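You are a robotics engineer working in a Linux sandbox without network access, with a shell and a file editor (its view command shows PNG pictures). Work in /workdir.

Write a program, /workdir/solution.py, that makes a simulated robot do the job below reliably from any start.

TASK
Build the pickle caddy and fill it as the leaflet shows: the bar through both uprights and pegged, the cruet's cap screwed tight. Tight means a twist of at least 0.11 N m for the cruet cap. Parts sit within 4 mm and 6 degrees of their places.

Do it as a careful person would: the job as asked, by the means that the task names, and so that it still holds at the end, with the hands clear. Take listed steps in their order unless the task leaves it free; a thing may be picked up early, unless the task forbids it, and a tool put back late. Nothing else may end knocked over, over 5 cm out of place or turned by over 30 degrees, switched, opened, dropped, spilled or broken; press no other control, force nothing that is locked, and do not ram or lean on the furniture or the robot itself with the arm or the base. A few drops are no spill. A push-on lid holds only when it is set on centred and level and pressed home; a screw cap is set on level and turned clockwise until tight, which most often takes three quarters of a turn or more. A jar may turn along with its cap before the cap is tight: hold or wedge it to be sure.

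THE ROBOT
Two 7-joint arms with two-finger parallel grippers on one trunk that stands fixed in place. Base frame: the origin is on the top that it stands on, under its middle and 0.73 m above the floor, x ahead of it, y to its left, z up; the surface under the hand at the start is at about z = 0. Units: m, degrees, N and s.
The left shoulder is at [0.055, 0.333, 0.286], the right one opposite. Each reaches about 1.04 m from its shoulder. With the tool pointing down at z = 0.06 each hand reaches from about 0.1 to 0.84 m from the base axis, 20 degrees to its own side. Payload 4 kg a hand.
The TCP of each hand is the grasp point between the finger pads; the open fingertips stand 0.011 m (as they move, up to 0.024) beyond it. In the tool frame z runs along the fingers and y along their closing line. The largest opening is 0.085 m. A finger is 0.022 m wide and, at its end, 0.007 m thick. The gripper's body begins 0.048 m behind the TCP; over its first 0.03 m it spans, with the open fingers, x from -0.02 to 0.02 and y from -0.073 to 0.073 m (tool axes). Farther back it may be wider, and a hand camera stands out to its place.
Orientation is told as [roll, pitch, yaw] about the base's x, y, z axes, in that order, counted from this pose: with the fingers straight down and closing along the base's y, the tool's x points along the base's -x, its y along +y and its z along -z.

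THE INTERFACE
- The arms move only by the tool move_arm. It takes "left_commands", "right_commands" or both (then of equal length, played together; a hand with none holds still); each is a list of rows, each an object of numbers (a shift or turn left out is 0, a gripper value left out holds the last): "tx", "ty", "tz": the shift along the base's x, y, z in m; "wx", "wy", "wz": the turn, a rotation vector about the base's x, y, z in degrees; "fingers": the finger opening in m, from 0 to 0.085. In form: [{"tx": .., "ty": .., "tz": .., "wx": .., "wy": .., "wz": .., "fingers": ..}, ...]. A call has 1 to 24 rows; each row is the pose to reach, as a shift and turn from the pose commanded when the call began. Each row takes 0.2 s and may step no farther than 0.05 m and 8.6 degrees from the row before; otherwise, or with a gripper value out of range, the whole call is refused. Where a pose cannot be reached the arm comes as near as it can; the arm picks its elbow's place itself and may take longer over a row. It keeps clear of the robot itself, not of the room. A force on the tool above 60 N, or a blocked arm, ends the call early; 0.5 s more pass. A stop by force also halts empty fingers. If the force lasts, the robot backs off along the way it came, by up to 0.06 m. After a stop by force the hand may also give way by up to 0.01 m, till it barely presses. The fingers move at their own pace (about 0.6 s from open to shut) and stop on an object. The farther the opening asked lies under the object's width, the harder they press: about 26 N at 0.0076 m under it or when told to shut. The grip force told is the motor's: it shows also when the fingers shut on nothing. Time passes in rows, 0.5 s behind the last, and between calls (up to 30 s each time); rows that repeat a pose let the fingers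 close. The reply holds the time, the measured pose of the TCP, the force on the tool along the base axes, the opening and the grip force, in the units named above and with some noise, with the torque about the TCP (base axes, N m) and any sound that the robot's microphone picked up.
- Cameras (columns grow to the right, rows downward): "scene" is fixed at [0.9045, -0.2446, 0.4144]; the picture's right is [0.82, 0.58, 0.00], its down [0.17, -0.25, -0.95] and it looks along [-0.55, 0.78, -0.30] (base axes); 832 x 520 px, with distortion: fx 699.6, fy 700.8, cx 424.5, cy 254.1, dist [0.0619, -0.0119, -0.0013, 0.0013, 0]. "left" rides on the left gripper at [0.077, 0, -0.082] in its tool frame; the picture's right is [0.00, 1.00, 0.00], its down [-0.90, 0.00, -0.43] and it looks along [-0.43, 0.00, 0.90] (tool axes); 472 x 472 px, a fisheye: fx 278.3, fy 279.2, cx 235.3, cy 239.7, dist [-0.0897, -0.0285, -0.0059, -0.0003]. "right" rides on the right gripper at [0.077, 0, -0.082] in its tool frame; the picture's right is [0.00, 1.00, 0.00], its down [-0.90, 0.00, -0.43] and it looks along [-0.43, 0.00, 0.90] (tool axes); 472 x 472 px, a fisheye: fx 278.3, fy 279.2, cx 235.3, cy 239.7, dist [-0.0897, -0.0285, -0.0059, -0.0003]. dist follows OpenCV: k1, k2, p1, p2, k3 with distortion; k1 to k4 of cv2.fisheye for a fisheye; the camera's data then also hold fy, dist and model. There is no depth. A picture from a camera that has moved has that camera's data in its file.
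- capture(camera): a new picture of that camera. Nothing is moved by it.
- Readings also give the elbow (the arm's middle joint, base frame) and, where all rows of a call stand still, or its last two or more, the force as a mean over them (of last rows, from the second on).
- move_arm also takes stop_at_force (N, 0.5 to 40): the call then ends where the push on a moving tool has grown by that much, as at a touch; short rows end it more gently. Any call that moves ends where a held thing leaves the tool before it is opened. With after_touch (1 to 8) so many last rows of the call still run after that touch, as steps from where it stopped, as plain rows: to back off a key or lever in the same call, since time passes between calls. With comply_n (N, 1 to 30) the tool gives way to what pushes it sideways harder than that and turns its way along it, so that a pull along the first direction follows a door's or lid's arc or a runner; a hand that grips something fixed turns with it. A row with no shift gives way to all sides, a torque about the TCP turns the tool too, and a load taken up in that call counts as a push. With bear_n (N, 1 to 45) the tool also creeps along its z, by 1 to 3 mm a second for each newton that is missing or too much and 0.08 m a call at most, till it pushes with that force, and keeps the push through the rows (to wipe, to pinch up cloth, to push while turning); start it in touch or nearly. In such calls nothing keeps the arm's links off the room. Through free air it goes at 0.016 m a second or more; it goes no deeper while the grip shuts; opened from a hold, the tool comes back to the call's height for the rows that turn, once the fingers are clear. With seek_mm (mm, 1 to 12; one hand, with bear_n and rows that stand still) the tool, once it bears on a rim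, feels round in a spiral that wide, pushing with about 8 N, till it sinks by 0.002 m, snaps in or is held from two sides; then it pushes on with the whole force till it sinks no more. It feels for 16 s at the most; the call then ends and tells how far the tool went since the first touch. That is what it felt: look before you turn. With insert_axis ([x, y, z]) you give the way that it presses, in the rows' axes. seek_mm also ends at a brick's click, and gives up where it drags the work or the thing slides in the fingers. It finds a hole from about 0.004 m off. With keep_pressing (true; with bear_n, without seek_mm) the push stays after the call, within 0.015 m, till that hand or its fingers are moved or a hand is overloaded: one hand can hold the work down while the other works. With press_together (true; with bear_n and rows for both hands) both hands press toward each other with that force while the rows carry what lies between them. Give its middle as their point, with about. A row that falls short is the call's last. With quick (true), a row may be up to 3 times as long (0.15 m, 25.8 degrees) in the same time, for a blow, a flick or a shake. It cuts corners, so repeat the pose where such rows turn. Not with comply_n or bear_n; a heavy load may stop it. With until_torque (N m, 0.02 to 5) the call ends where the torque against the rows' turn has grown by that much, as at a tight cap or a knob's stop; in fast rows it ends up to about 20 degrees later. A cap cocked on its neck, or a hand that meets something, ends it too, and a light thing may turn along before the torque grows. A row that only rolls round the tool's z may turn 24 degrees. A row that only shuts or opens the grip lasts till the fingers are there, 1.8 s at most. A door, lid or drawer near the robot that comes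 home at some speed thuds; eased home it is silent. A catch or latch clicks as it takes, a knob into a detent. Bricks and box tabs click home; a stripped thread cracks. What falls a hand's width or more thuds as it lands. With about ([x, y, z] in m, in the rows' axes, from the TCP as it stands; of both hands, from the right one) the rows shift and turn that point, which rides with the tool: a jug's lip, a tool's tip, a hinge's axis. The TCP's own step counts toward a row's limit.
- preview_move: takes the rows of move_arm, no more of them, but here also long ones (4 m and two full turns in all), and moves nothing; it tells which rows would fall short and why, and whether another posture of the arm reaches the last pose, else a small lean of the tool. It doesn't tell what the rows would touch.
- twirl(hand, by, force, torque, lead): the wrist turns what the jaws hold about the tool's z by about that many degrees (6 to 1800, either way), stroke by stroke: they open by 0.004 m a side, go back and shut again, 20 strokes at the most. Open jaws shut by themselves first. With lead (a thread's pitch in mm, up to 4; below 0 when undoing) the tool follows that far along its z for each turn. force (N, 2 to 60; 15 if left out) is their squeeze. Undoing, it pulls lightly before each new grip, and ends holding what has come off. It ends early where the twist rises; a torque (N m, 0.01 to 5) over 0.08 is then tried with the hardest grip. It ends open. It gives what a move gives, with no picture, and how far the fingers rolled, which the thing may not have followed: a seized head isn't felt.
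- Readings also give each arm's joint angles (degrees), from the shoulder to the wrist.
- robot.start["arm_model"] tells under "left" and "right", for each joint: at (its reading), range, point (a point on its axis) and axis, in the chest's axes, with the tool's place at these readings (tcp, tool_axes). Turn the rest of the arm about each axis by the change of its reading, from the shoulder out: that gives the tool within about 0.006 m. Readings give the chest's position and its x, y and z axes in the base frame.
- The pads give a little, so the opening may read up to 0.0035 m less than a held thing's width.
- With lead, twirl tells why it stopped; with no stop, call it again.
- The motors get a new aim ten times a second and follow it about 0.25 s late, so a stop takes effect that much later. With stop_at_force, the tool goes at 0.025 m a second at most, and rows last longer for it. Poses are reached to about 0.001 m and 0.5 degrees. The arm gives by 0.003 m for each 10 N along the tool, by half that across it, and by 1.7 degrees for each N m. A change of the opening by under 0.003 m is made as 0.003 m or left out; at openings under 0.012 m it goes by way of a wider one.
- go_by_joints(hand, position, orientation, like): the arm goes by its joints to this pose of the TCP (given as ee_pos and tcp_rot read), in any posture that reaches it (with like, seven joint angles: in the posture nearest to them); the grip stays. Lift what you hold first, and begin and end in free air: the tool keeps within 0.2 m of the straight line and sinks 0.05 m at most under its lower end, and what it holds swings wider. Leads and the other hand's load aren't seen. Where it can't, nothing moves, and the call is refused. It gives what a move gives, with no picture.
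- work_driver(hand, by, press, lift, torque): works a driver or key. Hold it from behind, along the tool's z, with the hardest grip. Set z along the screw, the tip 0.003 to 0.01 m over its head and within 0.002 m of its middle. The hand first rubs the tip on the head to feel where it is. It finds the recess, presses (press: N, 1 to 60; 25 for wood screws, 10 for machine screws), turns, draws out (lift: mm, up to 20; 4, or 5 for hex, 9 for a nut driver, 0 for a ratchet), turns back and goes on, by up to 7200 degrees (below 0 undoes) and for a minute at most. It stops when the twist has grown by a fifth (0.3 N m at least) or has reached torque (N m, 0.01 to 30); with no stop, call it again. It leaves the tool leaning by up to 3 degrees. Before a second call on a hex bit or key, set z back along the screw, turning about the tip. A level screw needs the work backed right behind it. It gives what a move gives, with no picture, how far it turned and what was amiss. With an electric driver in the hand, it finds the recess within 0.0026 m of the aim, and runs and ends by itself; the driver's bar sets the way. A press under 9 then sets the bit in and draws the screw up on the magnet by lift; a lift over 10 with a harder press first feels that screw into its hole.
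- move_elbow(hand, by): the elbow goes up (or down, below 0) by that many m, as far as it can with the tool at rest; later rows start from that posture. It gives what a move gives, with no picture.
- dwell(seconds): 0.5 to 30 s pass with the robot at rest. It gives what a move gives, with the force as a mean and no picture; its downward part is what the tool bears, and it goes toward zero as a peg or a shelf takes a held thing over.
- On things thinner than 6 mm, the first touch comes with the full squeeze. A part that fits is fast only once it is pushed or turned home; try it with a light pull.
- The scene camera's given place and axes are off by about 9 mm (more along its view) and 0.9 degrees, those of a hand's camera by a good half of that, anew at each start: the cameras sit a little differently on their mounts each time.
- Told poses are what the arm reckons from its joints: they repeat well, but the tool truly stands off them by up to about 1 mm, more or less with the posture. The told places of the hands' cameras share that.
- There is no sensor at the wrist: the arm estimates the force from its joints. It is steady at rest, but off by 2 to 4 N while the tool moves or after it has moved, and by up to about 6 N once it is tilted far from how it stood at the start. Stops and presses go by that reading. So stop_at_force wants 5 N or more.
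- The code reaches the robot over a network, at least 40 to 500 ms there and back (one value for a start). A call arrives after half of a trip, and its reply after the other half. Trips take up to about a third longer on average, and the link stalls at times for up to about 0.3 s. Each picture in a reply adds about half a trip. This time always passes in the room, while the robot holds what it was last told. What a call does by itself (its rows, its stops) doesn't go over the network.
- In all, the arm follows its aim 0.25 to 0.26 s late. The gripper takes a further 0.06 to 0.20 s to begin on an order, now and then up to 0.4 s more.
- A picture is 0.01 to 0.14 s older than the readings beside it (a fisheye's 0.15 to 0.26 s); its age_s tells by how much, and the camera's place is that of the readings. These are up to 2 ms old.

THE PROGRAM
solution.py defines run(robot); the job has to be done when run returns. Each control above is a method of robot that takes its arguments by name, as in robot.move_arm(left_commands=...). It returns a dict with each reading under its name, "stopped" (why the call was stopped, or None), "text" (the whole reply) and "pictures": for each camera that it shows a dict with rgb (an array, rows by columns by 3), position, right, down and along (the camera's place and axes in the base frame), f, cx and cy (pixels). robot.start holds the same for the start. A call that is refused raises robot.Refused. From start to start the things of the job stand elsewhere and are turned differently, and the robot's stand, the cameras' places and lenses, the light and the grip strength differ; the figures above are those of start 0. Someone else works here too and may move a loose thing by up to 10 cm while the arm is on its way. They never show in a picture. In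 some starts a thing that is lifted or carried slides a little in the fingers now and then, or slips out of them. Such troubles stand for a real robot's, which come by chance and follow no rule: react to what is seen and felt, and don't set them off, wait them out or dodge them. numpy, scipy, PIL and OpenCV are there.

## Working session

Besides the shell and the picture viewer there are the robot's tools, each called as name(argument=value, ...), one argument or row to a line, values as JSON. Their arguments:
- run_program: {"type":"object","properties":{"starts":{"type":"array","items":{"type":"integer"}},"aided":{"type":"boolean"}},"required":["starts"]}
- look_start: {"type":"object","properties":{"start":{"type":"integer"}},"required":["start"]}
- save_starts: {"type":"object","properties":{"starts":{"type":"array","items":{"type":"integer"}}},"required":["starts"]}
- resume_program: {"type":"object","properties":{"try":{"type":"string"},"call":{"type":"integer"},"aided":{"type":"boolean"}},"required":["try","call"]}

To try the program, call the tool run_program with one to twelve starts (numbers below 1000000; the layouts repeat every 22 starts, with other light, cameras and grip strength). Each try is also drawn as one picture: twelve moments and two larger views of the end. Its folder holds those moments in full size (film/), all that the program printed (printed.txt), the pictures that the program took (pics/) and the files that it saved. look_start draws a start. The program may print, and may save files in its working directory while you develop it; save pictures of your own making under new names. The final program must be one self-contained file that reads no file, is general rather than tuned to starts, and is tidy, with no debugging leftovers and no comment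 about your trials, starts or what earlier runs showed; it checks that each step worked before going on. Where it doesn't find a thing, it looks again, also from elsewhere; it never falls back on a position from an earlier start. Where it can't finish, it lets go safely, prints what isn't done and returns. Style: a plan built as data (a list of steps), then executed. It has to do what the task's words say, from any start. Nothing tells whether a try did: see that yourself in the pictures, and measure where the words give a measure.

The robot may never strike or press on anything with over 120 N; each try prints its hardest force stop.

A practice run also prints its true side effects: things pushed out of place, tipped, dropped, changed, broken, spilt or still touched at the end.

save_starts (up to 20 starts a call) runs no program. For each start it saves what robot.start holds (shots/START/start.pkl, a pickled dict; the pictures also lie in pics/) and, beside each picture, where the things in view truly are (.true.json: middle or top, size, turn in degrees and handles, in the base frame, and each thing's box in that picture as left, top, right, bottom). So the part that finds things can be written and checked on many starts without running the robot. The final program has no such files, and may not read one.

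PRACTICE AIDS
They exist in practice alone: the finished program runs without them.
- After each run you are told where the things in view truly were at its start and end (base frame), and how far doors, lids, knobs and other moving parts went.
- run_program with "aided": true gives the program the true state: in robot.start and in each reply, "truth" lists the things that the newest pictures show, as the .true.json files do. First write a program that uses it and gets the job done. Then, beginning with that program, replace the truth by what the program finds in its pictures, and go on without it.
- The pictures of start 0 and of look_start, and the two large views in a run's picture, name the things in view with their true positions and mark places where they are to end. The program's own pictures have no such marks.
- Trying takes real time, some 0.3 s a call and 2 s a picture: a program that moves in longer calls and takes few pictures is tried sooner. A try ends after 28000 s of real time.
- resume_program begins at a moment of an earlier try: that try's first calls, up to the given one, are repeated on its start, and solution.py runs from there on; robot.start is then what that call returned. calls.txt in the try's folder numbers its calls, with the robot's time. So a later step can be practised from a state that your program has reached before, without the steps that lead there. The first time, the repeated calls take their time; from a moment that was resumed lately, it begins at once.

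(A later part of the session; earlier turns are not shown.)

```bash
cd /workdir && grep -n "TURN_CAP\|IS_SEATED\|TROUBLE\|LOCATE\|SET_RIGHT\|TAKE\|GET_HELP\|DRAG\|====" runs/033_start86/log.txt | sed -n '/STEP cap/,$p' | cut -c1-220 | head -90
```

```text
357:==== STEP cap call 253 t390
365:LOCATE 0.76 cap (178.4 371.5 14.0) T0.0 err(0.4 -0.5 0.0) trueT0 sc(81 76 43 25 55 45) cpu0
366:SET_RIGHT cap
383:GET_HELP True cap (357.6 389.9 26.1) T0.0 err(179.6 17.9 12.1) trueT0 sc() cpu6
390:LOCATE 0.76 cap (357.4 389.1 26.0) T0.0 err(0.4 -0.9 0.0) trueT0 sc(78 76 28 23 43 43) cpu1
391:TAKE cap cost2.9 grip[0, 0, 8] tilt0 roll-46>-44
398:TAKE cap (357.3 389.0 26.0) T0.0 err(0.3 -1.0 0.0) trueT0 sc(82 80) cpu0
415:IS_SEATED True cap (354.7 613.2 100.5) T0.0 err(0.7 -0.8 0.5) trueT0 sc(81) cpu0
428:TURN_CAP twist 0.020 angle 90 [(-36.0, 0.055, 0), (70.0, 0.1, 0)] sc(86) cpu0
439:TURN_CAP twist 0.040 angle 90 [(-39.0, 0.055, 0), (-20.0, 0.099, 0)] sc(86) cpu0
451:TURN_CAP twist 0.180 angle 90 [(-40.0, 0.055, 0), (-110.0, 0.099, 0)] sc(86) cpu0
462:TURN_CAP twist -0.010 angle 90 [(-40.0, 0.055, 0), (160.0, 0.098, 0)] sc(87) cpu0
473:TURN_CAP twist 0.040 angle 90 [(-45.0, 0.055, 0), (71.0, 0.097, 0)] sc(85) cpu0
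485:TURN_CAP twist -0.230 angle 90 [(-46.0, 0.055, 0), (-19.0, 0.096, 0)] sc(85) cpu0
496:TURN_CAP twist 0.010 angle 90 [(-46.0, 0.055, 0), (-108.0, 0.096, 0)] sc(87) cpu0
508:TURN_CAP twist 0.310 angle 90 [(-48.0, 0.055, 0), (162.0, 0.095, 0)] sc(86) cpu0
520:TURN_CAP twist 0.010 angle 45 [(-52.0, 0.055, 0), (73.0, 0.094, 0)] sc(85) cpu0
533:TURN_CAP twist 0.200 angle 45 [(-72.0, 0.055, 0), (41.0, 0.094, 0)] sc(85) cpu0
546:TURN_CAP twist 0.090 angle 45 [(-101.0, 0.055, 0), (12.0, 0.094, 0)] sc(86) cpu0
559:TURN_CAP twist 0.060 angle 45 [(-129.0, 0.055, 0), (-16.0, 0.094, 0)] sc(86) cpu0
571:TURN_CAP twist 0.190 angle 45 [(-161.0, 0.055, 0), (-48.0, 0.094, 0)] sc(86) cpu0
583:TURN_CAP twist 0.060 angle 45 [(170.0, 0.055, 0), (-78.0, 0.094, 0)] sc(87) cpu0
595:TURN_CAP twist 0.020 angle 45 [(141.0, 0.055, 0), (-106.0, 0.094, 0)] sc(86) cpu0
607:TURN_CAP twist 0.230 angle 45 [(110.0, 0.055, 0), (-138.0, 0.094, 0)] sc(85) cpu0
612:IS_SEATED False cap (354.2 613.8 94.0) T0.0 err(18.2 16.8 -4.0) trueT22 sc(6) cpu0
619:IS_SEATED False cap (354.2 613.8 94.0) T0.0 err(18.2 16.8 -4.0) trueT22 sc(10) cpu0
620:!!!! TROUBLE the cap does not sit in its seat
630:LOCATE 0.81 cap (336.2 597.1 99.2) T23.2 err(0.2 0.1 1.2) trueT22 sc(79 80 80 80 51 51) cpu8
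631:SET_RIGHT cap
632:TAKE cap cost5.0 grip[0, 0, 9] tilt23 roll39>40
639:TAKE cap (335.8 596.8 98.6) T22.2 err(-0.2 -0.2 0.6) trueT22 sc(82 77) cpu0
642:!!!! TROUBLE the cap slipped out of the fingers
652:LOCATE 0.03 cap (362.4 506.7 28.8) T13.1 err(227.4 183.7 5.8) trueT90 sc(4 7 7 8 8 10) cpu4
659:LOCATE 0.03 cap (362.4 506.7 28.8) T13.1 err(227.4 183.7 5.8) trueT90 sc(14 6 12 8 1 8) cpu4
693:LOCATE 0.34 cap (131.4 323.3 19.1) T91.6 err(-3.6 1.3 -3.9) trueT90 sc(50 28 20 29 49 29) cpu6
700:LOCATE 0.55 cap (132.8 321.2 20.5) T93.3 err(-2.2 -0.8 -2.5) trueT90 sc(26 42 55 25 26 57) cpu6
701:SET_RIGHT cap
702:GET_HELP False cap (132.8 321.2 20.5) T93.3 err(-2.2 -0.8 -2.5) trueT90 sc() cpu2
703:GET_HELP False cap (132.8 321.2 20.5) T93.3 err(-2.2 -0.8 -2.5) trueT90 sc() cpu1
704:GET_HELP False cap (132.8 321.2 20.5) T93.3 err(-2.2 -0.8 -2.5) trueT90 sc() cpu2
705:DRAG cap (132.8 321.2 20.5) T93.3 err(-2.2 -0.8 -2.5) trueT90
706:DRAG False cap (132.8 321.2 20.5) T93.3 err(-2.2 -0.8 -2.5) trueT90 sc() cpu5
707:!!!! TROUBLE the cap cannot be reached
717:LOCATE 0.53 cap (131.7 321.4 19.5) T94.4 err(-3.3 -0.6 -3.5) trueT90 sc(52 33 53 30 22 27) cpu7
718:SET_RIGHT cap
719:GET_HELP False cap (131.7 321.4 19.5) T94.4 err(-3.3 -0.6 -3.5) trueT90 sc() cpu2
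720:GET_HELP False cap (131.7 321.4 19.5) T94.4 err(-3.3 -0.6 -3.5) trueT90 sc() cpu2
721:GET_HELP False cap (131.7 321.4 19.5) T94.4 err(-3.3 -0.6 -3.5) trueT90 sc() cpu2
722:DRAG cap (131.7 321.4 19.5) T94.4 err(-3.3 -0.6 -3.5) trueT90
723:DRAG False cap (131.7 321.4 19.5) T94.4 err(-3.3 -0.6 -3.5) trueT90 sc() cpu6
724:!!!! TROUBLE the cap cannot be reached
734:LOCATE 0.53 cap (132.4 320.6 20.5) T93.3 err(-2.6 -1.4 -2.5) trueT90 sc(31 52 31 53 54 39) cpu8
735:SET_RIGHT cap
736:GET_HELP False cap (132.4 320.6 20.5) T93.3 err(-2.6 -1.4 -2.5) trueT90 sc() cpu2
737:GET_HELP False cap (132.4 320.6 20.5) T93.3 err(-2.6 -1.4 -2.5) trueT90 sc() cpu2
738:GET_HELP False cap (132.4 320.6 20.5) T93.3 err(-2.6 -1.4 -2.5) trueT90 sc() cpu2
739:DRAG cap (132.4 320.6 20.5) T93.3 err(-2.6 -1.4 -2.5) trueT90
740:DRAG False cap (132.4 320.6 20.5) T93.3 err(-2.6 -1.4 -2.5) trueT90 sc() cpu6
741:!!!! TROUBLE the cap cannot be reached
751:LOCATE 0.53 cap (132.5 320.5 20.6) T93.6 err(-3.5 -1.5 -2.4) trueT90 sc(49 49 33 51 27 39) cpu6
752:SET_RIGHT cap
753:GET_HELP False cap (132.5 320.5 20.6) T93.6 err(-3.5 -1.5 -2.4) trueT90 sc() cpu2
754:GET_HELP False cap (132.5 320.5 20.6) T93.6 err(-3.5 -1.5 -2.4) trueT90 sc() cpu2
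755:GET_HELP False cap (132.5 320.5 20.6) T93.6 err(-3.5 -1.5 -2.4) trueT90 sc() cpu2
756:DRAG cap (132.5 320.5 20.6) T93.6 err(-3.5 -1.5 -2.4) trueT90
757:DRAG False cap (132.5 320.5 20.6) T93.6 err(-3.5 -1.5 -2.4) trueT90 sc() cpu6
758:!!!! TROUBLE the cap cannot be reached
768:LOCATE 0.56 cap (132.8 320.7 20.7) T93.5 err(-3.2 -1.3 -2.3) trueT90 sc(26 31 54 30 43 42) cpu8
769:SET_RIGHT cap
770:GET_HELP False cap (132.8 320.7 20.7) T93.5 err(-3.2 -1.3 -2.3) trueT90 sc() cpu2
771:GET_HELP False cap (132.8 320.7 20.7) T93.5 err(-3.2 -1.3 -2.3) trueT90 sc() cpu3
772:GET_HELP False cap (132.8 320.7 20.7) T93.5 err(-3.2 -1.3 -2.3) trueT90 sc() cpu2
773:DRAG cap (132.8 320.7 20.7) T93.5 err(-3.2 -1.3 -2.3) trueT90
774:DRAG False cap (132.8 320.7 20.7) T93.5 err(-3.2 -1.3 -2.3) trueT90 sc() cpu8
775:!!!! TROUBLE the cap cannot be reached
785:LOCATE 0.55 cap (133.3 320.6 21.2) T92.9 err(-2.7 -1.4 -1.8) trueT90 sc(28 57 56 42 43 28) cpu7
786:SET_RIGHT cap
787:GET_HELP False cap (133.3 320.6 21.2) T92.9 err(-2.7 -1.4 -1.8) trueT90 sc() cpu2
788:GET_HELP False cap (133.3 320.6 21.2) T92.9 err(-2.7 -1.4 -1.8) trueT90 sc() cpu2
789:GET_HELP False cap (133.3 320.6 21.2) T92.9 err(-2.7 -1.4 -1.8) trueT90 sc() cpu2
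790:DRAG cap (133.3 320.6 21.2) T92.9 err(-2.7 -1.4 -1.8) trueT90
791:DRAG False cap (133.3 320.6 21.2) T92.9 err(-2.7 -1.4 -1.8) trueT90 sc() cpu6
792:!!!! TROUBLE the cap cannot be reached
793:==== FAILED cap t928
```

```bash
cd /workdir && sed -n '559,645p' runs/033_start86/log.txt | grep -v "dwel\|capt" | sed -E 's/ \(-?[0-9]+( -?[0-9]+){6}\)//; s/-0\.0+([ )])/0\1/g; s/([ (])0\.0+([ )])/\10\2/g' | cut -c1-230; cat src/50_arm.py
```

```text
TURN_CAP twist 0.060 angle 45 [(-129.0, 0.055, 0), (-16.0, 0.094, 0)] sc(86) cpu0
  #420 move 6  t620 (356.0 614.0 107.5) (0.3 0 -19.7) F(-1.2 -0.2 -0.6) T(-0.16 -0.06 0) op41.4 
SEE_BASE base (391.5 650.2 24.0) T0.0 err(0.5 0.2 0) trueT0 yawerr0.1 sc(86) cpu0
  #423 move 1  t622 (355.1 613.6 107.9) (-0.1 0.3 -19.9) F(-1.1 -0.3 -0.4) T(0.06 -0.07 -0.07) op41.4 
  #424 move 1  t623 (355.2 614.0 107.8) (-0.3 0 -19.8) F(-0.7 0.2 0.5) T(-0.05 -0.06 0.08) op31.8 
  #425 move 1  t623 (349.8 615.2 107.1) (2.2 -6.0 -20.2) F(1.9 -3.1 11.6) T(0.38 -0.16 0.03) op31.8 
  #426 move 8 bear_n=15 t626 (348.7 615.7 101.5) (5.5 -2.4 -64.7) F(-1.4 -1.9 12.5) T(-0.18 -0.15 0.34) op31.4 
  #427 move 1  t626 (348.4 615.6 101.6) (5.7 -2.2 -65.0) F(-0.7 -0.1 5.9) T(-0.10 -0.28 0.25) op31.4 
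  #428 move 1  t627 (347.8 615.2 101.9) (5.8 -2.1 -65.0) F(0.2 1.0 1.8) T(0.01 -0.28 0.15) op31.4 
  #429 move 1  t628 (346.6 614.2 100.5) (5.3 -2.2 -65.0) F(-2.3 0.5 0.9) T(-0.15 -0.19 0.10) op41.4 
TURN_CAP twist 0.190 angle 45 [(-161.0, 0.055, 0), (-48.0, 0.094, 0)] sc(86) cpu0
  #430 move 6  t630 (355.9 613.7 108.2) (-0.1 -0.1 -20.1) F(-1.9 0.6 2.0) T(-0.27 -0.27 -0.14) op41.4 
SEE_BASE base (391.1 650.0 24.0) T0.0 err(0.1 0 0) trueT0 yawerr0.1 sc(87) cpu0
  #433 move 1  t632 (355.1 614.5 107.1) (0.2 0.3 -19.8) F(-2.3 1.5 3.1) T(-0.19 -0.44 -0.06) op41.4 
  #434 move 1  t633 (355.1 614.3 107.2) (0.2 0.3 -19.8) F(-2.5 1.0 3.3) T(-0.17 -0.46 -0.06) op31.8 
  #435 move 1  t634 (349.9 614.6 106.6) (2.6 -5.9 -20.2) F(0.5 -2.4 8.7) T(0.17 -0.38 0.08) op31.8 
  #436 move 8 bear_n=15 t636 (348.5 615.3 101.4) (5.7 -2.3 -64.6) F(-1.8 -1.8 13.5) T(-0.13 -0.16 0.11) op31.4 
  #437 move 1  t637 (348.1 615.1 101.6) (5.8 -2.2 -64.7) F(-0.9 -0.5 4.5) T(0.05 -0.34 0.07) op31.4 
  #438 move 1  t637 (347.7 614.9 102.0) (5.9 -2.1 -64.7) F(-0.5 0.2 2.9) T(0.11 -0.36 0.05) op31.4 
  #439 move 1  t638 (346.7 614.1 100.5) (5.8 -2.1 -64.7) F(-3.0 0.1 0.8) T(-0.07 -0.40 -0.11) op41.4 
TURN_CAP twist 0.060 angle 45 [(170.0, 0.055, 0), (-78.0, 0.094, 0)] sc(87) cpu0
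  #440 move 6  t640 (355.5 613.5 108.2) (-0.2 0.2 -20.0) F(-2.0 -0.7 0.9) T(-0.01 -0.21 -0.04) op41.4 
SEE_BASE base (391.1 650.2 24.0) T0.0 err(0.1 0.2 0) trueT0 yawerr0.0 sc(86) cpu0
  #443 move 1  t642 (354.6 614.4 107.4) (0.2 -0.2 -20.2) F(-1.5 1.2 0.4) T(-0.30 -0.13 -0.20) op41.4 
  #444 move 1  t643 (354.5 614.4 107.5) (0.2 -0.2 -20.2) F(-1.5 1.4 0.7) T(-0.33 -0.20 -0.22) op31.8 
  #445 move 1  t644 (349.5 615.1 107.2) (2.5 -6.3 -20.2) F(0.2 -0.3 10.1) T(0.14 -0.43 -0.16) op31.8 
  #446 move 8 bear_n=15 t646 (348.0 615.5 101.7) (6.0 -2.5 -64.6) F(-2.0 -1.5 16.1) T(-0.08 -0.14 0.04) op31.4 
  #447 move 1  t647 (347.7 615.3 101.8) (6.1 -2.3 -64.7) F(-1.3 0 7.4) T(0.06 -0.29 -0.05) op31.4 
  #448 move 1  t648 (347.1 615.0 102.3) (6.1 -2.2 -64.8) F(-0.2 0.8 1.3) T(0.07 -0.31 0.02) op31.4 
  #449 move 1  t649 (346.1 614.2 100.8) (5.8 -2.3 -65.1) F(-1.5 0.1 0.8) T(0.11 -0.13 0.05) op41.4 
TURN_CAP twist 0.020 angle 45 [(141.0, 0.055, 0), (-106.0, 0.094, 0)] sc(86) cpu0
  #450 move 6  t650 (355.6 614.1 107.6) (0.3 0.1 -19.8) F(-2.9 -0.4 -0.1) T(-0.01 -0.46 -0.03) op41.1 
SEE_BASE base (391.0 650.3 24.0) T0.0 err(1.0 0.3 0) trueT0 yawerr0.0 sc(85) cpu0
  #453 move 1  t652 (355.1 613.8 107.5) (-0.2 0.1 -20.0) F(-1.2 -0.4 1.3) T(0.01 -0.15 0.04) op41.4 
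  #454 move 1  t654 (354.8 614.5 107.8) (-0.4 0 -19.9) F(-1.3 0.6 2.2) T(-0.38 -0.29 -0.09) op31.8 
  #455 move 1  t654 (348.7 615.2 107.7) (1.9 -5.8 -20.2) F(1.2 -1.2 8.4) T(0.03 -0.17 -0.01) op31.8 
  #456 move 8 bear_n=15 t656 (348.2 615.1 101.4) (5.7 -2.7 -64.6) F(-1.0 -0.7 13.1) T(-0.23 -0.15 0.14) op31.1 
  #457 move 1  t657 (347.8 615.0 101.6) (5.8 -2.6 -64.7) F(0.1 -0.2 6.5) T(-0.07 -0.10 0.09) op31.1 
  #458 move 1  t658 (347.6 615.3 101.4) (5.6 -2.7 -65.2) F(1.5 1.1 3.0) T(0.11 -0.06 -0.09) op31.1 
  #459 move 1  t659 (346.6 614.7 100.4) (5.5 -2.7 -65.2) F(-1.8 0.5 0.2) T(-0.14 -0.21 0.11) op41.4 
TURN_CAP twist 0.230 angle 45 [(110.0, 0.055, 0), (-138.0, 0.094, 0)] sc(85) cpu0
  #460 move 4  t660 (341.1 614.7 150.7) (5.6 -2.7 -65.2) F(-3.0 -0.8 0.3) T(-0.05 -0.41 -0.05) op41.4 
SEE_BASE base (390.4 649.6 24.0) T0.0 err(0.4 -0.4 0) trueT0 yawerr-0.4 sc(33 37 34 37 35 36) cpu2
IS_SEATED False cap (354.2 613.8 94.0) T0.0 err(18.2 16.8 -4.0) trueT22 sc(6) cpu0
  #463 move 3  t664 (354.7 614.3 191.1) (-0.3 0.4 -69.6) F(-1.0 -1.6 2.0) T(0.21 -0.12 -0.10) op41.4 
  #466 move 14  t669 (354.8 613.5 190.5) (0.2 0.1 -170.3) F(-2.7 0.6 0.1) T(-0.14 -0.35 -0.01) op41.4 
IS_SEATED False cap (354.2 613.8 94.0) T0.0 err(18.2 16.8 -4.0) trueT22 sc(10) cpu0
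!!!! TROUBLE the cap does not sit in its seat
RECOVER 
  #469 move 2  t671 (354.8 613.6 220.6) (0.2 0.1 -170.1) F(-1.3 -0.3 -0.7) T(-0.08 -0.14 -0.11) op41.4 
FIND_STRAYS set()
  #470 move 2  t673 (353.4 613.5 190.1) (-0.2 -0.1 -170.1) F(-2.8 -0.3 0.7) T(0.14 -0.33 0.10) op41.4 
  #473 move 11  t677 (354.5 613.6 190.5) (0.1 -0.1 -90.1) F(-1.1 -0.6 1.3) T(-0.07 -0.11 0) op41.4 
LOCATE 0.81 cap (336.2 597.1 99.2) T23.2 err(0.2 0.1 1.2) trueT22 sc(79 80 80 80 51 51) cpu8
SET_RIGHT cap
TAKE cap cost5.0 grip[0, 0, 9] tilt23 roll39>40
  #476 move 12  t704 (317.4 580.1 159.4) (-15.6 17.6 -178.8) F(-2.4 0 0.7) T(-0.10 -0.17 0.04) op50.3 
  #479 move 1  t706 (320.8 581.1 149.3) (-13.8 17.1 -176.3) F(-2.5 -0.3 0.2) T(-0.06 -0.42 0.07) op50.3 
  #480 move 8 stop_a=8 t708 (331.3 592.6 113.1) (-14.4 17.2 -176.5) F(-2.3 -0.6 1.6) T(0.01 -0.26 -0.07) op50.3 
  #481 move 1  t710 (331.9 593.1 114.0) (-14.5 17.2 -176.5) F(-1.4 -0.1 0.9) T(-0.11 -0.11 -0.05) op31.8 
TAKE cap (335.8 596.8 98.6) T22.2 err(-0.2 -0.2 0.6) trueT22 sc(82 77) cpu0
  #482 move 5  t712 (331.9 592.9 138.0) (-14.5 17.2 -176.5) F(-1.8 -1.5 -0.3) T(0.16 -0.15 -0.15) op31.8 
  #483 move 15  t714 (359.8 505.4 208.9) (-8.2 10.4 170.3) F(-3.0 -1.0 0.5) T(0.08 -0.38 -0.07) op24.1 ['stopped in row 7 (left hand): the held thing left the tool; the commanded pose is now the measured one']
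!!!! TROUBLE the cap slipped out of the fingers
RECOVER 
  #484 move 2  t715 (354.0 501.8 238.4) (-8.2 10.5 170.3) F(-2.3 -0.8 1.1) T(0.19 -0.23 -0.17) op24.4 ['heard: thud']
FIND_STRAYS set()
# ---------------------------------------------------------------- moving an arm

POINTING_DOWN = np.diag([-1.0, 1.0, -1.0])
SHUT, WIDE_OPEN = 1 * MM, 85 * MM


def tool_axes(yaw, lean=(0, 0, 0)):
    return turn(lean) @ turn(yaw * Z) @ POINTING_DOWN


def backed(tool, distance):
    return shifted(tool, -distance * tool[:3, 2])


def mirrored(pose):
    mirror = np.diag([1, -1, 1, 1])
    return mirror @ pose @ mirror


def gap_between(a, b):
    """The distance and the angle between two poses."""
    return norm(b[:3, 3] - a[:3, 3]), norm(turn_vector(b[:3, :3] @ a[:3, :3].T))


def line(start, end, step=45 * MM, angle=8 * DEG):
    """Poses along the straight way from start (left out) to end."""
    distance, rotation = gap_between(start, end)
    count = max(1, int(np.ceil(max(distance / step, rotation / angle))))
    shift, spin = end[:3, 3] - start[:3, 3], turn_vector(end[:3, :3] @ start[:3, :3].T)
    return [frame(start[:3, 3] + shift * k / count, turn(spin * k / count) @ start[:3, :3])
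            for k in range(1, count + 1)]


def rows_through(poses, step=45 * MM, angle=8 * DEG):
    """Evenly paced poses along a chain of poses, the first left out; they halt at its sharp corners."""
    rows, passed = [poses[0]], []
    for pose in (pose for a, b in zip(poses, poses[1:]) for pose in line(a, b, step / 6, angle / 6)):
        distance, rotation = gap_between(rows[-1], pose)
        chord = unit(pose[:3, 3] - rows[-1][:3, 3])
        cut = max((norm(np.cross(chord, other[:3, 3] - rows[-1][:3, 3])) for other in passed), default=0)
        if distance > step or rotation > angle or cut > 3 * MM:
            rows.append(passed[-1])
            passed = []
        passed.append(pose)
    rows.append(poses[-1])
    paced = []
    for before, row, after in zip(rows, rows[1:], rows[2:]):
        arriving, leaving = row[:3, 3] - before[:3, 3], after[:3, 3] - row[:3, 3]
        sharp = norm(arriving) > 15 * MM and angle_between(arriving, leaving) > 40 * DEG
        paced += [row, row] if sharp else [row]
    return paced + line(rows[-2], rows[-1], 0.4 * step)


class Arm:
    """The readings and the moves of one arm. The right one is told as seen in a mirror, where it is a left one."""

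    def __init__(self, robot, side):
        self.robot, self.side = robot, side
        self.signs = np.ones(6) if side == "left" else np.array([1, -1, 1, -1, 1, -1])
        self.note(robot.start)

    def note(self, reply):
        def read(name):
            return np.array(reply[f"{self.side}_{name}"], float)

        shift, spin = np.split(self.signs, 2)
        rotation = Rotation.from_euler("xyz", spin * read("tcp_rot"), degrees=True).as_matrix()
        self.pose = frame(shift * read("ee_pos"), rotation @ POINTING_DOWN)
        self.force, self.torque = shift * read("wrist_force"), spin * read("torque")
        self.opening, self.stopped = float(read("opening")), reply["stopped"]

    def _commands(self, poses, opening):
        rows = []
        for pose in poses:
            step = np.r_[pose[:3, 3] - self.pose[:3, 3], turn_vector(pose[:3, :3] @ self.pose[:3, :3].T) / DEG]
            rows.append(dict(zip(("tx", "ty", "tz", "wx", "wy", "wz"), map(float, self.signs * step))))
            if opening is not None:
                rows[-1]["fingers"] = float(np.clip(opening, 0, WIDE_OPEN))
        return {f"{self.side}_commands": rows}

    def play(self, poses, opening=None, **options):
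        """Plays the poses as rows; tells whether all of them ran."""
        while poses:
            rows, poses = poses[:24], poses[24:]
            self.note(self.robot.move_arm(**self._commands(rows, opening), **options))
            if self.stopped:
                return False
            if poses:
                poses = line(self.pose, poses[0]) + poses[1:]
        return True

    def move(self, pose, step=45 * MM, opening=None, **options):
        return self.play(line(self.pose, pose, step), opening, **options)

    def set_opening(self, opening):
        self.play([self.pose], opening)

    def take_posture(self, pose, joints):
        """Goes to the pose by the joints, in the posture nearest to these angles."""
        angles = Rotation.from_matrix(pose[:3, :3] @ POINTING_DOWN).as_euler("xyz", degrees=True)
        position, orientation = np.split(self.signs * np.r_[pose[:3, 3], angles], 2)
        self.note(self.robot.go_by_joints(hand=self.side, position=position.tolist(), orientation=orientation.tolist(),
                                          like=joints))

    def raise_elbow(self):
        self.note(self.robot.move_elbow(hand=self.side, by=0.1))

    def rest(self, seconds=0.5):
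        self.note(self.robot.dwell(seconds=seconds))
```

```bash
cd /workdir && cat src/20_parts.py && cat dev/show.py && ls runs/033_start86 runs/033_start86/pics | head -30
```

```text
# ---------------------------------------------------------------- the parts (sizes in mm)

BOARD_TOP = 12 * MM
WELLS = {"cruet": (-36, 36, 23.7, 6), "shaker": (36, 36, 17.7, 6),
         "white crock": (-36, -35, 28.7, 6), "blue crock": (36, -35, 28.7, 6)}
SLOT_X, PEG_X, WINDOW_Z = 88, 100, 124.5

BASE = Blocks([(-105, 105, -75, 75, 0, 24)],
              [(x - 5.3, x + 5.3, -18.3, 18.3, 6, 30) for x in (-SLOT_X, SLOT_X)], list(WELLS.values()))
UPRIGHT = Blocks([(-5, 5, -28, 28, 18, 146), (-5, 5, -18, 18, 0, 18)],
                 [(-9, 9, -8.5, 8.5, WINDOW_Z - 8.5, WINDOW_Z + 8.5)])
PEG = Blocks([(-3.5, 3.5, -12, 12, 22, 52), (-3.5, 3.5, -3.5, 3.5, 0, 22)])
BAR = Blocks([(-122, 122, -8, 8, -8, 8), (-125, 125, -6.3, 6.3, -6.3, 6.3)],
             [(x - 4.1, x + 4.1, -4.1, 4.1, -12, 12) for x in (-PEG_X, PEG_X)])
CROCK = Lathe([(0, 0), (28, 0), (28, 52), (24.5, 52), (24.5, 30), (0, 30)])
LID = Lathe([(0, 0), (24.5, 0), (24.5, 6), (28, 7.3), (28, 8.5), (14, 12), (7.8, 12), (7.8, 22), (6.2, 26), (0, 26)])
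CRUET = Lathe([(0, 0), (23, 0), (23, 50), (14, 60), (10.6, 60), (10.6, 74), (8, 74), (8, 73), (0, 73)])
CAP = Lathe([(0, 12), (12, 12), (12, 0), (16, 0), (16, 14), (14, 17), (9, 19), (3.5, 20), (2.5, 28), (0, 28)])
SHAKER = Lathe([(0, 0), (17, 0), (17, 49.5), (17.3, 49.5), (17.3, 52.5), (17, 52.5), (17, 78), (13, 78),
                (13, 80), (0, 80)])
TABLE = Blocks([(-3000, 0, -1500, 1500, -30, 0)], outlined=False)
BOARD = Blocks([(-150, 150, -360, 360, 0, 12)])
LEAFLET = Blocks([(-328, 0, -210, 210, -2, 0)])
LEAFLET_SLOPE = 54 * DEG
LEAFLET_STAND = Blocks([(-328, 0, -210, 210, -190, 0)])
COLUMN = Lathe([(0, 0), (50, 0), (50, 330), (0, 330)])
RACKS = {UPRIGHT: Blocks([(-11, 11, -24, 24, 0, 16)], [(-5.5, 5.5, -18.5, 18.5, -9, 30)]),
         PEG: Blocks([(-9, 9, -9, 9, 0, 18)], [(-4, 4, -4, 4, -9, 30)])}

# Spots whose paint tells which way round a part lies: the point, the way it faces, and the paint.
MARKS = {SHAKER: [((x, y, z), facing, paint) for x, y in ((9, 0), (-9, 0), (0, 9), (0, -9), (0, 0))
                  for z, facing, paint in ((80, Z, "red"), (0, -Z, "yellow dark"))],
         BAR: [(x * X + 8 * facing, facing, paint) for x in (-PEG_X, PEG_X)
               for facing, paint in ((Z, "dark"), (-Z, "dark"), (Y, "teak"), (-Y, "teak"))]}


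@dataclass(eq=False)
class Thing:
    """Something in the room, with the pose at which it is believed to be."""
    name: str
    solid: Solid
    paint: str = None
    pose: np.ndarray = None

    @property
    def centre(self):
        return carry(self.pose, self.solid.middle)

    @property
    def skin(self):
        return carry(self.pose, self.solid.skin)

    def distance(self, points):
        return self.solid.distance(local(self.pose, points))

    def at(self, pose):
        return Thing(self.name, self.solid, self.paint, pose)


PARTS = {"base": (BASE, "wood"), "upright 1": (UPRIGHT, "wood"), "upright 2": (UPRIGHT, "wood"),
         "bar": (BAR, "teak"), "shaker": (SHAKER, "yellow red"), "cruet": (CRUET, "brown"),
         "blue crock": (CROCK, "blue red"), "blue lid": (LID, "blue"),
         "white crock": (CROCK, "cream white"), "white lid": (LID, "white"),
         "peg 1": (PEG, "red"), "peg 2": (PEG, "red"), "cap": (CAP, "red")}


# ---------------------------------------------------------------- the hand (tool axes, mm)

CAMERA_PLACE = np.array([77, 0, -82]) * MM


def fingertip(opening):
    """How far the fingertips stand beyond the TCP."""
    return np.sqrt((57 * MM) ** 2 - (opening / 2 - 4.9 * MM) ** 2) - 32.3 * MM


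def hand_boxes(opening):
    """The hand as boxes: first the two pads and the two fingers, then links, body, cameras and wrist."""
    half, tip = opening / 2 / MM, fingertip(opening) / MM
    knuckle_y, knuckle_z = np.interp(half, (0, 25, 42.5), (63, 69, 69)), np.interp(half, (0, 42.5), (-63, -92))
    one_side = [(-11, 11, half, half + 7, tip - 38, tip), (-11, 11, half + 7, half + 13, tip - 38, tip - 5),
                (-15, 15, half + 1, half + 20, tip - 45, tip - 36), (-15, 15, half + 1, half + 33, tip - 54, tip - 42)]
    for t in (0.17, 0.5, 0.83):
        z = tip - 50 + t * (knuckle_z - tip + 50)
        outer = half + 33 + min(1, t + 0.17) * (knuckle_y - half - 33)
        inner = max(0, half + 1 - (t + 0.17) * half * 1.1)
        one_side.append((-19, 19, inner, max(outer, half + 33), z - 9, z + 9))
    both = [b for x0, x1, y0, y1, z0, z1 in one_side for b in ((x0, x1, y0, y1, z0, z1), (x0, x1, -y1, -y0, z0, z1))]
    return both + [(-17, 17, -30, 30, -100, -48), (-36, 36, -38, 38, -165, -98), (-56, -30, -20, 20, -122, -82),
                   (62, 98, -14, 14, -118, -82), (35, 76, -46, 46, -168, -130), (-44, 44, -44, 44, -250, -165),
                   (-60, 60, -60, 60, -370, -250)]


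"""show.py RUN CALL[,CALL..] [names] [box]: pictures with the believed outlines -> /tmp/a.png"""
from load import *
R=Run(sys.argv[1]); ims=[]; names=sys.argv[3].split(',') if len(sys.argv)>3 and sys.argv[3] else None; box=int(sys.argv[4]) if len(sys.argv)>4 else None
ids=[int(x) for x in sys.argv[2].split(',')]
for i in ids:
    i=min(R.caps,key=lambda c:abs(c-i)); v=R.view(i); T=R.after(i) if os.environ.get('AFTER') else R.things(i)
    ts=[T[n] for n in names if n in T] if names else [t for k,t in T.items() if k in PARTS]
    sc=max(1,round(470/box)) if box else (2 if len(ids)<2 else 1)
    ims.append(draw(v,ts,box=box,scale=sc))
while len(ims)>3 and len(ims)%3: ims.append(0*ims[0])
cv2.imwrite('/tmp/a.png',np.vstack([np.hstack(ims[k:k+3]) for k in range(0,len(ims),3)])[...,::-1])
runs/033_start86:
calls.pkl
calls.txt
film
film.png
log.txt
pics
printed.txt
solution.py
states.pkl

runs/033_start86/pics:
000_left.json
000_left.png
000_right.json
000_right.png
000_scene.json
000_scene.png
006_left.json
006_left.png
009_left.json
009_left.png
013_left.json
013_left.png
016_left.json
016_left.png
020_left.json
020_left.png
023_left.json
023_left.png
```

```bash
cd /workdir/dev && export OMP_NUM_THREADS=1 OPENBLAS_NUM_THREADS=1 && python3 show.py 033_start86 442,452,462,465,468,472 "cap,base" && cat trace.py | head -150
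```

```text
# ---- dev only: tracing
import pickle as _pk, time as _tm, traceback as _tb, os as _os
_TN={'caddy base':'base','white pickle crock':'white crock','blue pickle crock':'blue crock','soy cruet':'cruet','chilli shaker':'shaker','caddy upright':'upright','locking peg':'peg','carrying bar':'bar','white crock lid':'white lid','blue crock lid':'blue lid','cruet cap':'cap'}
def _r(v,k=1000,n=1): return '('+' '.join('%.*f'%(n,x*k) for x in v)+')'
class Rec:
    def __init__(s,robot):
        s.r=robot; s.start=robot.start; s.Refused=robot.Refused; s.f=open('log.txt','a'); s.p=open('calls.pkl','ab'); s.n=0; s.truth=[]; s.t=robot.start['t']; s.w=None; s.o=open('states.pkl','ab')
        _pk.dump(('start',{},robot.start),s.p)
    def say(s,*a): print(*a,file=s.f,flush=True)
    def __getattr__(s,name):
        def call(**kw):
            s.n+=1
            try: r=getattr(s.r,name)(**kw)
            except s.Refused as e:
                s.say('#%d'%s.n,name,'REFUSED',e); _pk.dump((name,kw,str(e)),s.p); raise
            _pk.dump((name,kw,r),s.p); s.p.flush()
            if name=='capture':
                s.truth=r.get('truth') or []
                _pk.dump((s.n,_state(s.w)),s.o); s.o.flush()
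            opt=' '.join('%s=%s'%(k[:6],np.round(v,3).tolist()) for k,v in kw.items() if not k.endswith('commands') and not isinstance(v,str) and k!='insert_axis')
            rows=kw.get('left_commands') or kw.get('right_commands') or []
            extra=[l for l in r['text'].split('\n') if l.strip() and not l.startswith(('left_','right_','t:','chest','left joints','right joints'))]
            if 'left_ee_pos' in r:
                s.t=r['t']; h='right' if 'right_commands' in kw else 'left'; extra=[l for l in extra if not l.startswith('stops so')]
                s.say('  #%d'%s.n,name[:4]+' R'*(h=='right'),len(rows),opt,'t%.0f'%r['t'],_r(r[h+'_ee_pos']),_r(r[h+'_tcp_rot'],1),'F'+_r(r[h+'_wrist_force'],1),'T'+_r(r[h+'_torque'],1,2),'op%.1f'%(r[h+'_opening']*1000),_r(r[h+'_joint angles'],1,0),extra or '')
            else: s.say('  #%d'%s.n,name[:4])
            return r
        return call
    def vs(s,t):
        if t.pose is None: return t.name+' none'
        out='%s %s T%.1f'%(t.name,_r(t.centre),tilt_of(t.pose)/DEG)
        c=[x for x in s.truth if _TN.get(x['name'])==t.name.rstrip(' 12')]
        if c:
            x=min(c,key=lambda x:norm(t.centre-x['centre']))
            out+=' err%s trueT%d'%(_r(t.centre-x['centre']),x['tilt'])
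            if not t.solid.round: out+=' yawerr%.1f'%(wrap(2*(heading(t.pose[:3,0])-x['yaw']*DEG))/2/DEG)
        return out
def _state(w):
    return dict(things={k:(t.name,t.pose) for k,t in w.things.items()},seats=w.seats,mount=w.mount.offset,taken_from=w.taken_from,load=w.load and w.load.name,grip=w.grip and tuple(w.grip.__dict__.values()),in_hand=w.in_hand)
def _restore(w,st):
    w.helper.arm.note(w.robot.start)
    for k,(n,p) in st['things'].items():
        so,pa=PARTS[n] if n in PARTS else ({'table':TABLE,'column':COLUMN,'board':BOARD,'leaflet':LEAFLET_STAND}.get(n) or RACKS[PARTS[k[8:]][0]],'black')
        w.things[k]=Thing(n,so,pa,np.array(p))
    w.seats={k:np.array(v) for k,v in st['seats'].items()}; w.mount.offset=np.array(st['mount'])
    w.taken_from=st.get('taken_from'); w.as_taken=st['in_hand'] and np.array(st['in_hand'])
    w.load=st['load'] and w.things[st['load']]; w.grip=st['grip'] and Grip(*st['grip']); w.in_hand=None if st['in_hand'] is None else np.array(st['in_hand'])
_SC=[]
_fit=fit
def fit(*a,**k):
    r=_fit(*a,**k); _SC.append(r); return r
def _wrap(name,after=None,before=None):
    meth=hasattr(Worker,name); f=getattr(Worker,name) if meth else globals()[name]
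    def g(w,*a,**k):
        R=w.robot; t0=_tm.process_time(); n0=len(_SC)
        if before: R.say(name.upper(),before(w,R,*a))
        r=f(w,*a,**k)
        if after: R.say(name.upper(),after(w,R,r,*a),'sc'+_r(_SC[n0:][-6:],100,0),'cpu%.0f'%(_tm.process_time()-t0))
        return r
    if meth: setattr(Worker,name,g)
    else: globals()[name]=g
_wrap('survey',lambda w,R,r:'\n    '.join(R.vs(t) for t in w.things.values() if t.name in PARTS or t.name in('table','leaflet','board')))
_wrap('locate',lambda w,R,r,t,v:'%.2f '%r+R.vs(t))
_wrap('take',lambda w,R,r,t,h,v:R.vs(t),lambda w,R,t,h,v:'%s cost%.1f grip%s tilt%.0f roll%.0f>%.0f'%(t.name,h.cost,np.round(h.grip.point).tolist(),180-tilt_of(h.take)/DEG,polar(h.take)[3]/DEG,polar(h.leave)[3]/DEG))
_wrap('see_base',lambda w,R,r,v:R.vs(w.base))
_wrap('see_load',lambda w,R,r,v:'%s slide%.1f '%(r,w.slide*1000)+R.vs(w.load)+' inhand'+_r(w.in_hand[:3,3])+_r(w.in_hand[:3,2],57.3))
_wrap('see_bar',lambda w,R,r,v,l:R.vs(w.things['bar'])+' seat'+_r(w.seats['bar'][:3,3]))
_wrap('find_resting_bar',lambda w,R,r:R.vs(w.things['bar'])+' seat'+_r(w.seats['bar'][:3,3]))
_wrap('insert',lambda w,R,r,s:'height %.1f'%((w.load.pose[2,3]-s.seat(w)[2,3])*1000))
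_wrap('is_seated',lambda w,R,r,s,v:str(r)+' '+R.vs(w.things[s.part]))
_wrap('find_base',None,lambda w,R:'')
_wrap('turn_cap',lambda w,R,r,s,a,*b:'twist %.3f angle %.0f '%(r,a/DEG)+str([(x['yaw'],x['centre'][2],x['tilt']) for x in R.truth if x['name'] in('cruet cap','soy cruet')]))
_wrap('enter_window',lambda w,R,r,d,f:'%s tip %.1f'%(r,tip_place(w,d)*1000))
_wrap('slide_bar',lambda w,R,r,d,f:'tip %.1f '%(tip_place(w,d)*1000)+R.vs(w.load))
_wrap('get_help',lambda w,R,r,t,*a:str(r)+' '+R.vs(t))
_wrap('drag',lambda w,R,r,t:str(r)+' '+R.vs(t),lambda w,R,t:R.vs(t))
_wrap('set_right',None,lambda w,R,t,v,*a:t.name)
_wrap('recover',None,lambda w,R:'')
_wrap('find_strays',None,lambda w,R:str(w.strays))
_carry_out=carry_out
def carry_out(w,step,*a):
    R=w.robot; R.say('==== STEP',step.part,'call',R.n,'t%.0f'%R.t); _pk.dump((('step',step.part,R.n),_state(w)),R.o); R.o.flush()
    ok=_carry_out(w,step,*a); R.say('==== DONE' if ok else '==== FAILED',step.part,'t%.0f'%R.t); return ok
_init=Worker.__init__
def _init2(w,robot): _init(w,robot); robot.w=w
Worker.__init__=_init2
_Tinit=Trouble.__init__
_ROBOT=[]
def _Tinit2(e,m): _Tinit(e,m); _ROBOT and _ROBOT[0].say('!!!! TROUBLE',m)
Trouble.__init__=_Tinit2
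_run=run
def _main(robot): _run(robot)
def run(robot):
    robot=Rec(robot); _ROBOT.append(robot)
    try: _main(robot)
    except Exception: robot.say(_tb.format_exc()); print(_tb.format_exc()[-600:])
    if robot.w: _pk.dump((('step','end',robot.n),_state(robot.w)),robot.o); robot.o.flush()
```

View /tmp/a.png

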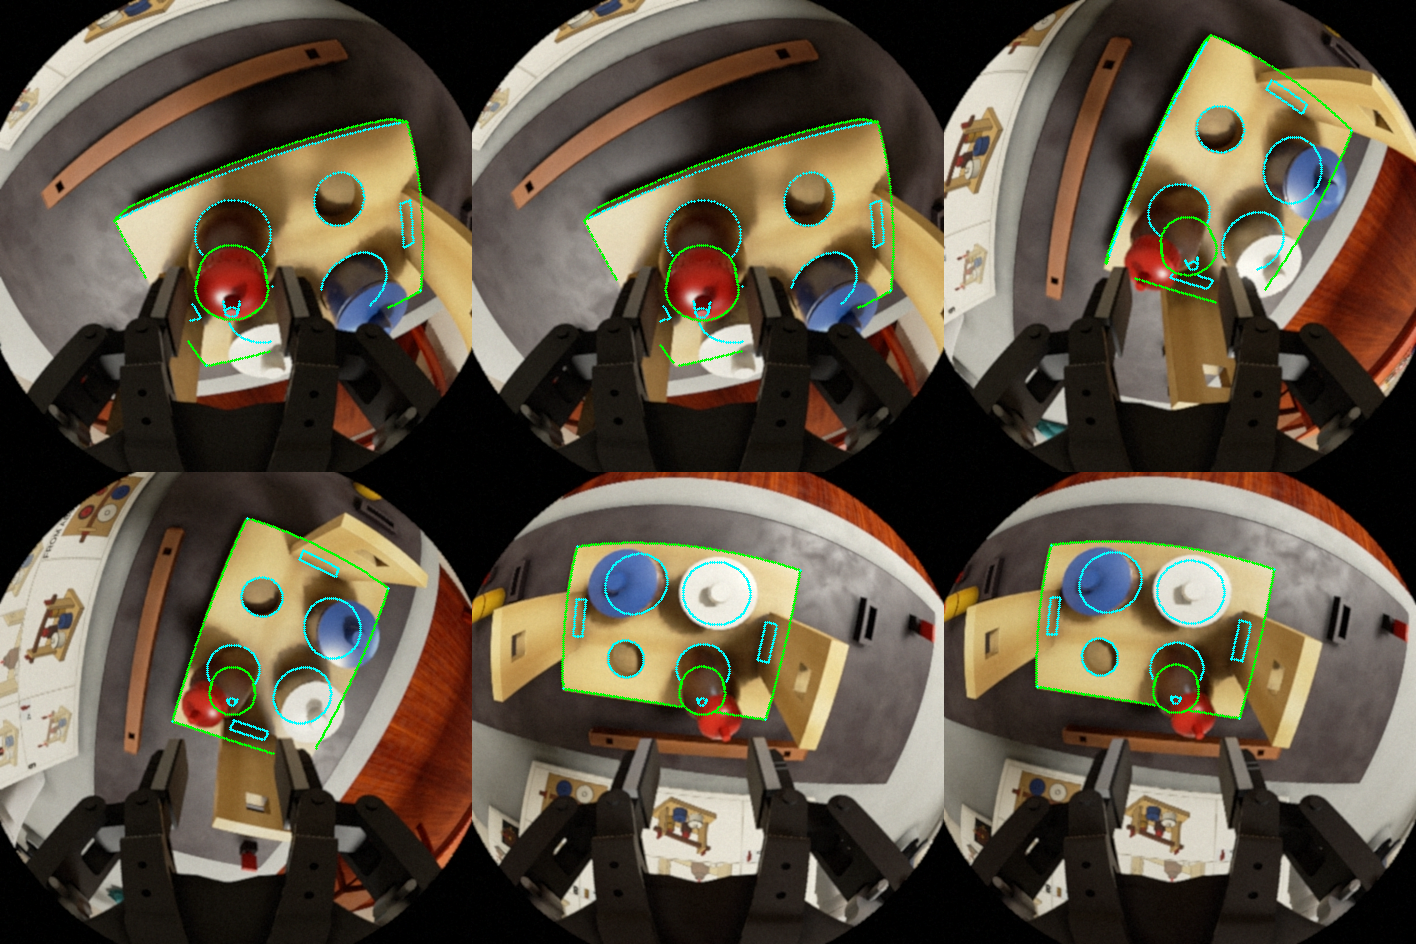

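```bash
cd /workdir && grep -l "the cap does not sit" runs/*/log.txt; for r in 027_start27; do n=$(grep -n "the cap does not sit" runs/$r/log.txt | head -1 | cut -d: -f1); sed -n "$((n-36)),$((n+14))p" runs/$r/log.txt | grep -v "dwel\|capt" | sed -E 's/ \(-?[0-9]+( -?[0-9]+){6}\)//; s/-0\.0+([ )])/0\1/g; s/([ (])0\.0+([ )])/\10\2/g' | cut -c1-200; done
```

```text
runs/033_start86/log.txtsed: invalid option -- '3'
Usage: sed [OPTION]... {script-only-if-no-other-script} [input-file]...

  -n, --quiet, --silent
                 suppress automatic printing of pattern space
      --debug
                 annotate program execution
  -e script, --expression=script
                 add the script to the commands to be executed
  -f script-file, --file=script-file
                 add the contents of script-file to the commands to be executed
  --follow-symlinks
                 follow symlinks when processing in place
  -i[SUFFIX], --in-place[=SUFFIX]
                 edit files in place (makes backup if SUFFIX supplied)
  -l N, --line-length=N
                 specify the desired line-wrap length for the 'l' command
  --posix
                 disable all GNU extensions.
  -E, -r, --regexp-extended
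                 use extended regular expressions in the script
                 (for portability use POSIX -E).
  -s, --separate
                 consider files as separate rather than as a single,
                 continuous long stream.
      --sandbox
                 operate in sandbox mode (disable e/r/w commands).
  -u, --unbuffered
                 load minimal amounts of data from the input files and flush
                 the output buffers more often
  -z, --null-data
                 separate lines by NUL characters
      --help     display this help and exit
      --version  output version information and exit

If no -e, --expression, -f, or --file option is given, then the first
non-option argument is taken as the sed script to interpret.  All
remaining arguments are names of input files; if no input files are
specified, then the standard input is read.

GNU sed home page: <https://www.gnu.org/software/sed/>.
General help using GNU software: <https://www.gnu.org/gethelp/>.
```

```bash
cd /workdir && cat dev/t33.py; for r in runs/03[013]_start*; do echo -n "$(basename $r): "; grep "TURN_CAP" $r/log.txt | awk '$5<=45{printf "%s ", $3} END{print ""}'; done
```

```text
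import re,sys,glob,numpy as np
for d in sorted(glob.glob('/workdir/runs/%s*'%sys.argv[1])):
    rel=[];tw=[]
    try: L=open(d+'/log.txt').read().split('\n')
    except Exception: continue
    for l in L:
        m=re.match(r'TURN_CAP twist (\S+) angle (\d+) \[(.*)\]',l)
        if m:
            ts=sorted(eval('['+m.group(3)+']'),key=lambda t:t[1])
            if len(ts)==2: rel.append(ts[0][0]-ts[1][0]); tw.append(float(m.group(1)))
    if not rel: continue
    import pickle
    f=open(d+'/calls.pkl','rb'); last=None
    while True:
        try: n,k,r=pickle.load(f)
        except Exception: break
        if n=='capture' and not isinstance(r,str):
            T={x['name']:x for x in r.get('truth') or []}
            if 'soy cruet' in T and 'cruet cap' in T: last=T['soy cruet']['yaw']-T['cruet cap']['yaw']
    u=np.degrees(np.unwrap(np.radians(rel+[last]))); u-=u[0]
    print(d[-7:],' '.join('%.0f'%x for x in u[7:]),'| twists',tw[7:])
030_start40: 0.090 0.140 0.170 
030_start41: 0.090 0.120 0.120 0.190 0.160 
030_start43: 0.040 0.090 0.130 0.150 
030_start47: 0.110 0.120 0.160 0.150 
030_start56: 0.140 0.190 
030_start58: 0.150 0.080 0.160 
030_start59: 0.110 0.210 0.200 
030_start60: 0.070 0.050 0.260 0.190 
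030_start61: 0.140 0.140 
030_start62: 0.090 0.070 0.060 0.060 0.170 0.090 0.100 0.210 
030_start63: 0.130 0.110 0.010 0.110 0.100 0.090 0.190 
030_start64: 0.060 0.070 0.090 0.130 0.150 
031_start56: 0.060 0.180 0.150 0.170 
031_start62: 0.130 0.100 0.120 0.150 0.170 
031_start65: 0.000 0.190 0.050 0.090 0.070 0.130 0.060 0.070 0.100 0.150 
031_start66: 0.120 0.180 0.110 0.080 0.140 0.110 0.150 
031_start67: 0.080 0.130 0.090 0.110 0.090 0.160 0.100 0.110 0.030 0.100 0.080 0.110 
031_start68: 0.090 0.120 0.090 0.170 0.120 0.020 0.060 0.060 0.070 0.100 0.040 0.120 
031_start69: 0.150 0.090 0.170 0.140 
031_start70: 0.100 0.140 0.110 0.120 0.050 0.140 0.160 
031_start71: 0.080 0.130 0.130 0.130 
031_start72: 0.120 0.080 0.120 0.090 0.140 0.140 0.160 
031_start73: 0.110 0.100 -0.030 0.210 0.120 0.100 0.090 0.150 0.080 0.150 
031_start74: 0.070 0.150 0.210 0.290 
033_start75: 0.110 0.150 0.130 0.120 0.160 
033_start76: 0.080 0.200 0.080 -0.020 0.110 0.020 0.190 0.060 0.170 
033_start77: 0.180 0.040 0.090 0.130 0.110 0.080 0.120 0.100 0.070 0.110 0.140 
033_start78: 0.100 0.110 0.120 0.110 0.130 0.180 0.110 0.210 
033_start79: 0.160 0.150 0.170 
033_start80: 0.120 0.130 0.130 0.090 0.060 0.090 0.110 0.140 
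033_start81: 0.090 0.110 0.120 0.090 0.170 0.130 0.200 
033_start82: 0.160 0.120 0.080 0.100 0.150 0.120 -0.050 0.060 0.160 
033_start83: 0.180 0.210 0.150 
033_start84: 0.080 0.070 0.100 0.150 0.160 0.180 
033_start85: 0.090 0.130 0.100 0.070 0.090 0.150 0.050 0.180 
033_start86: 0.010 0.200 0.090 0.060 0.190 0.060 0.020 0.230 
```

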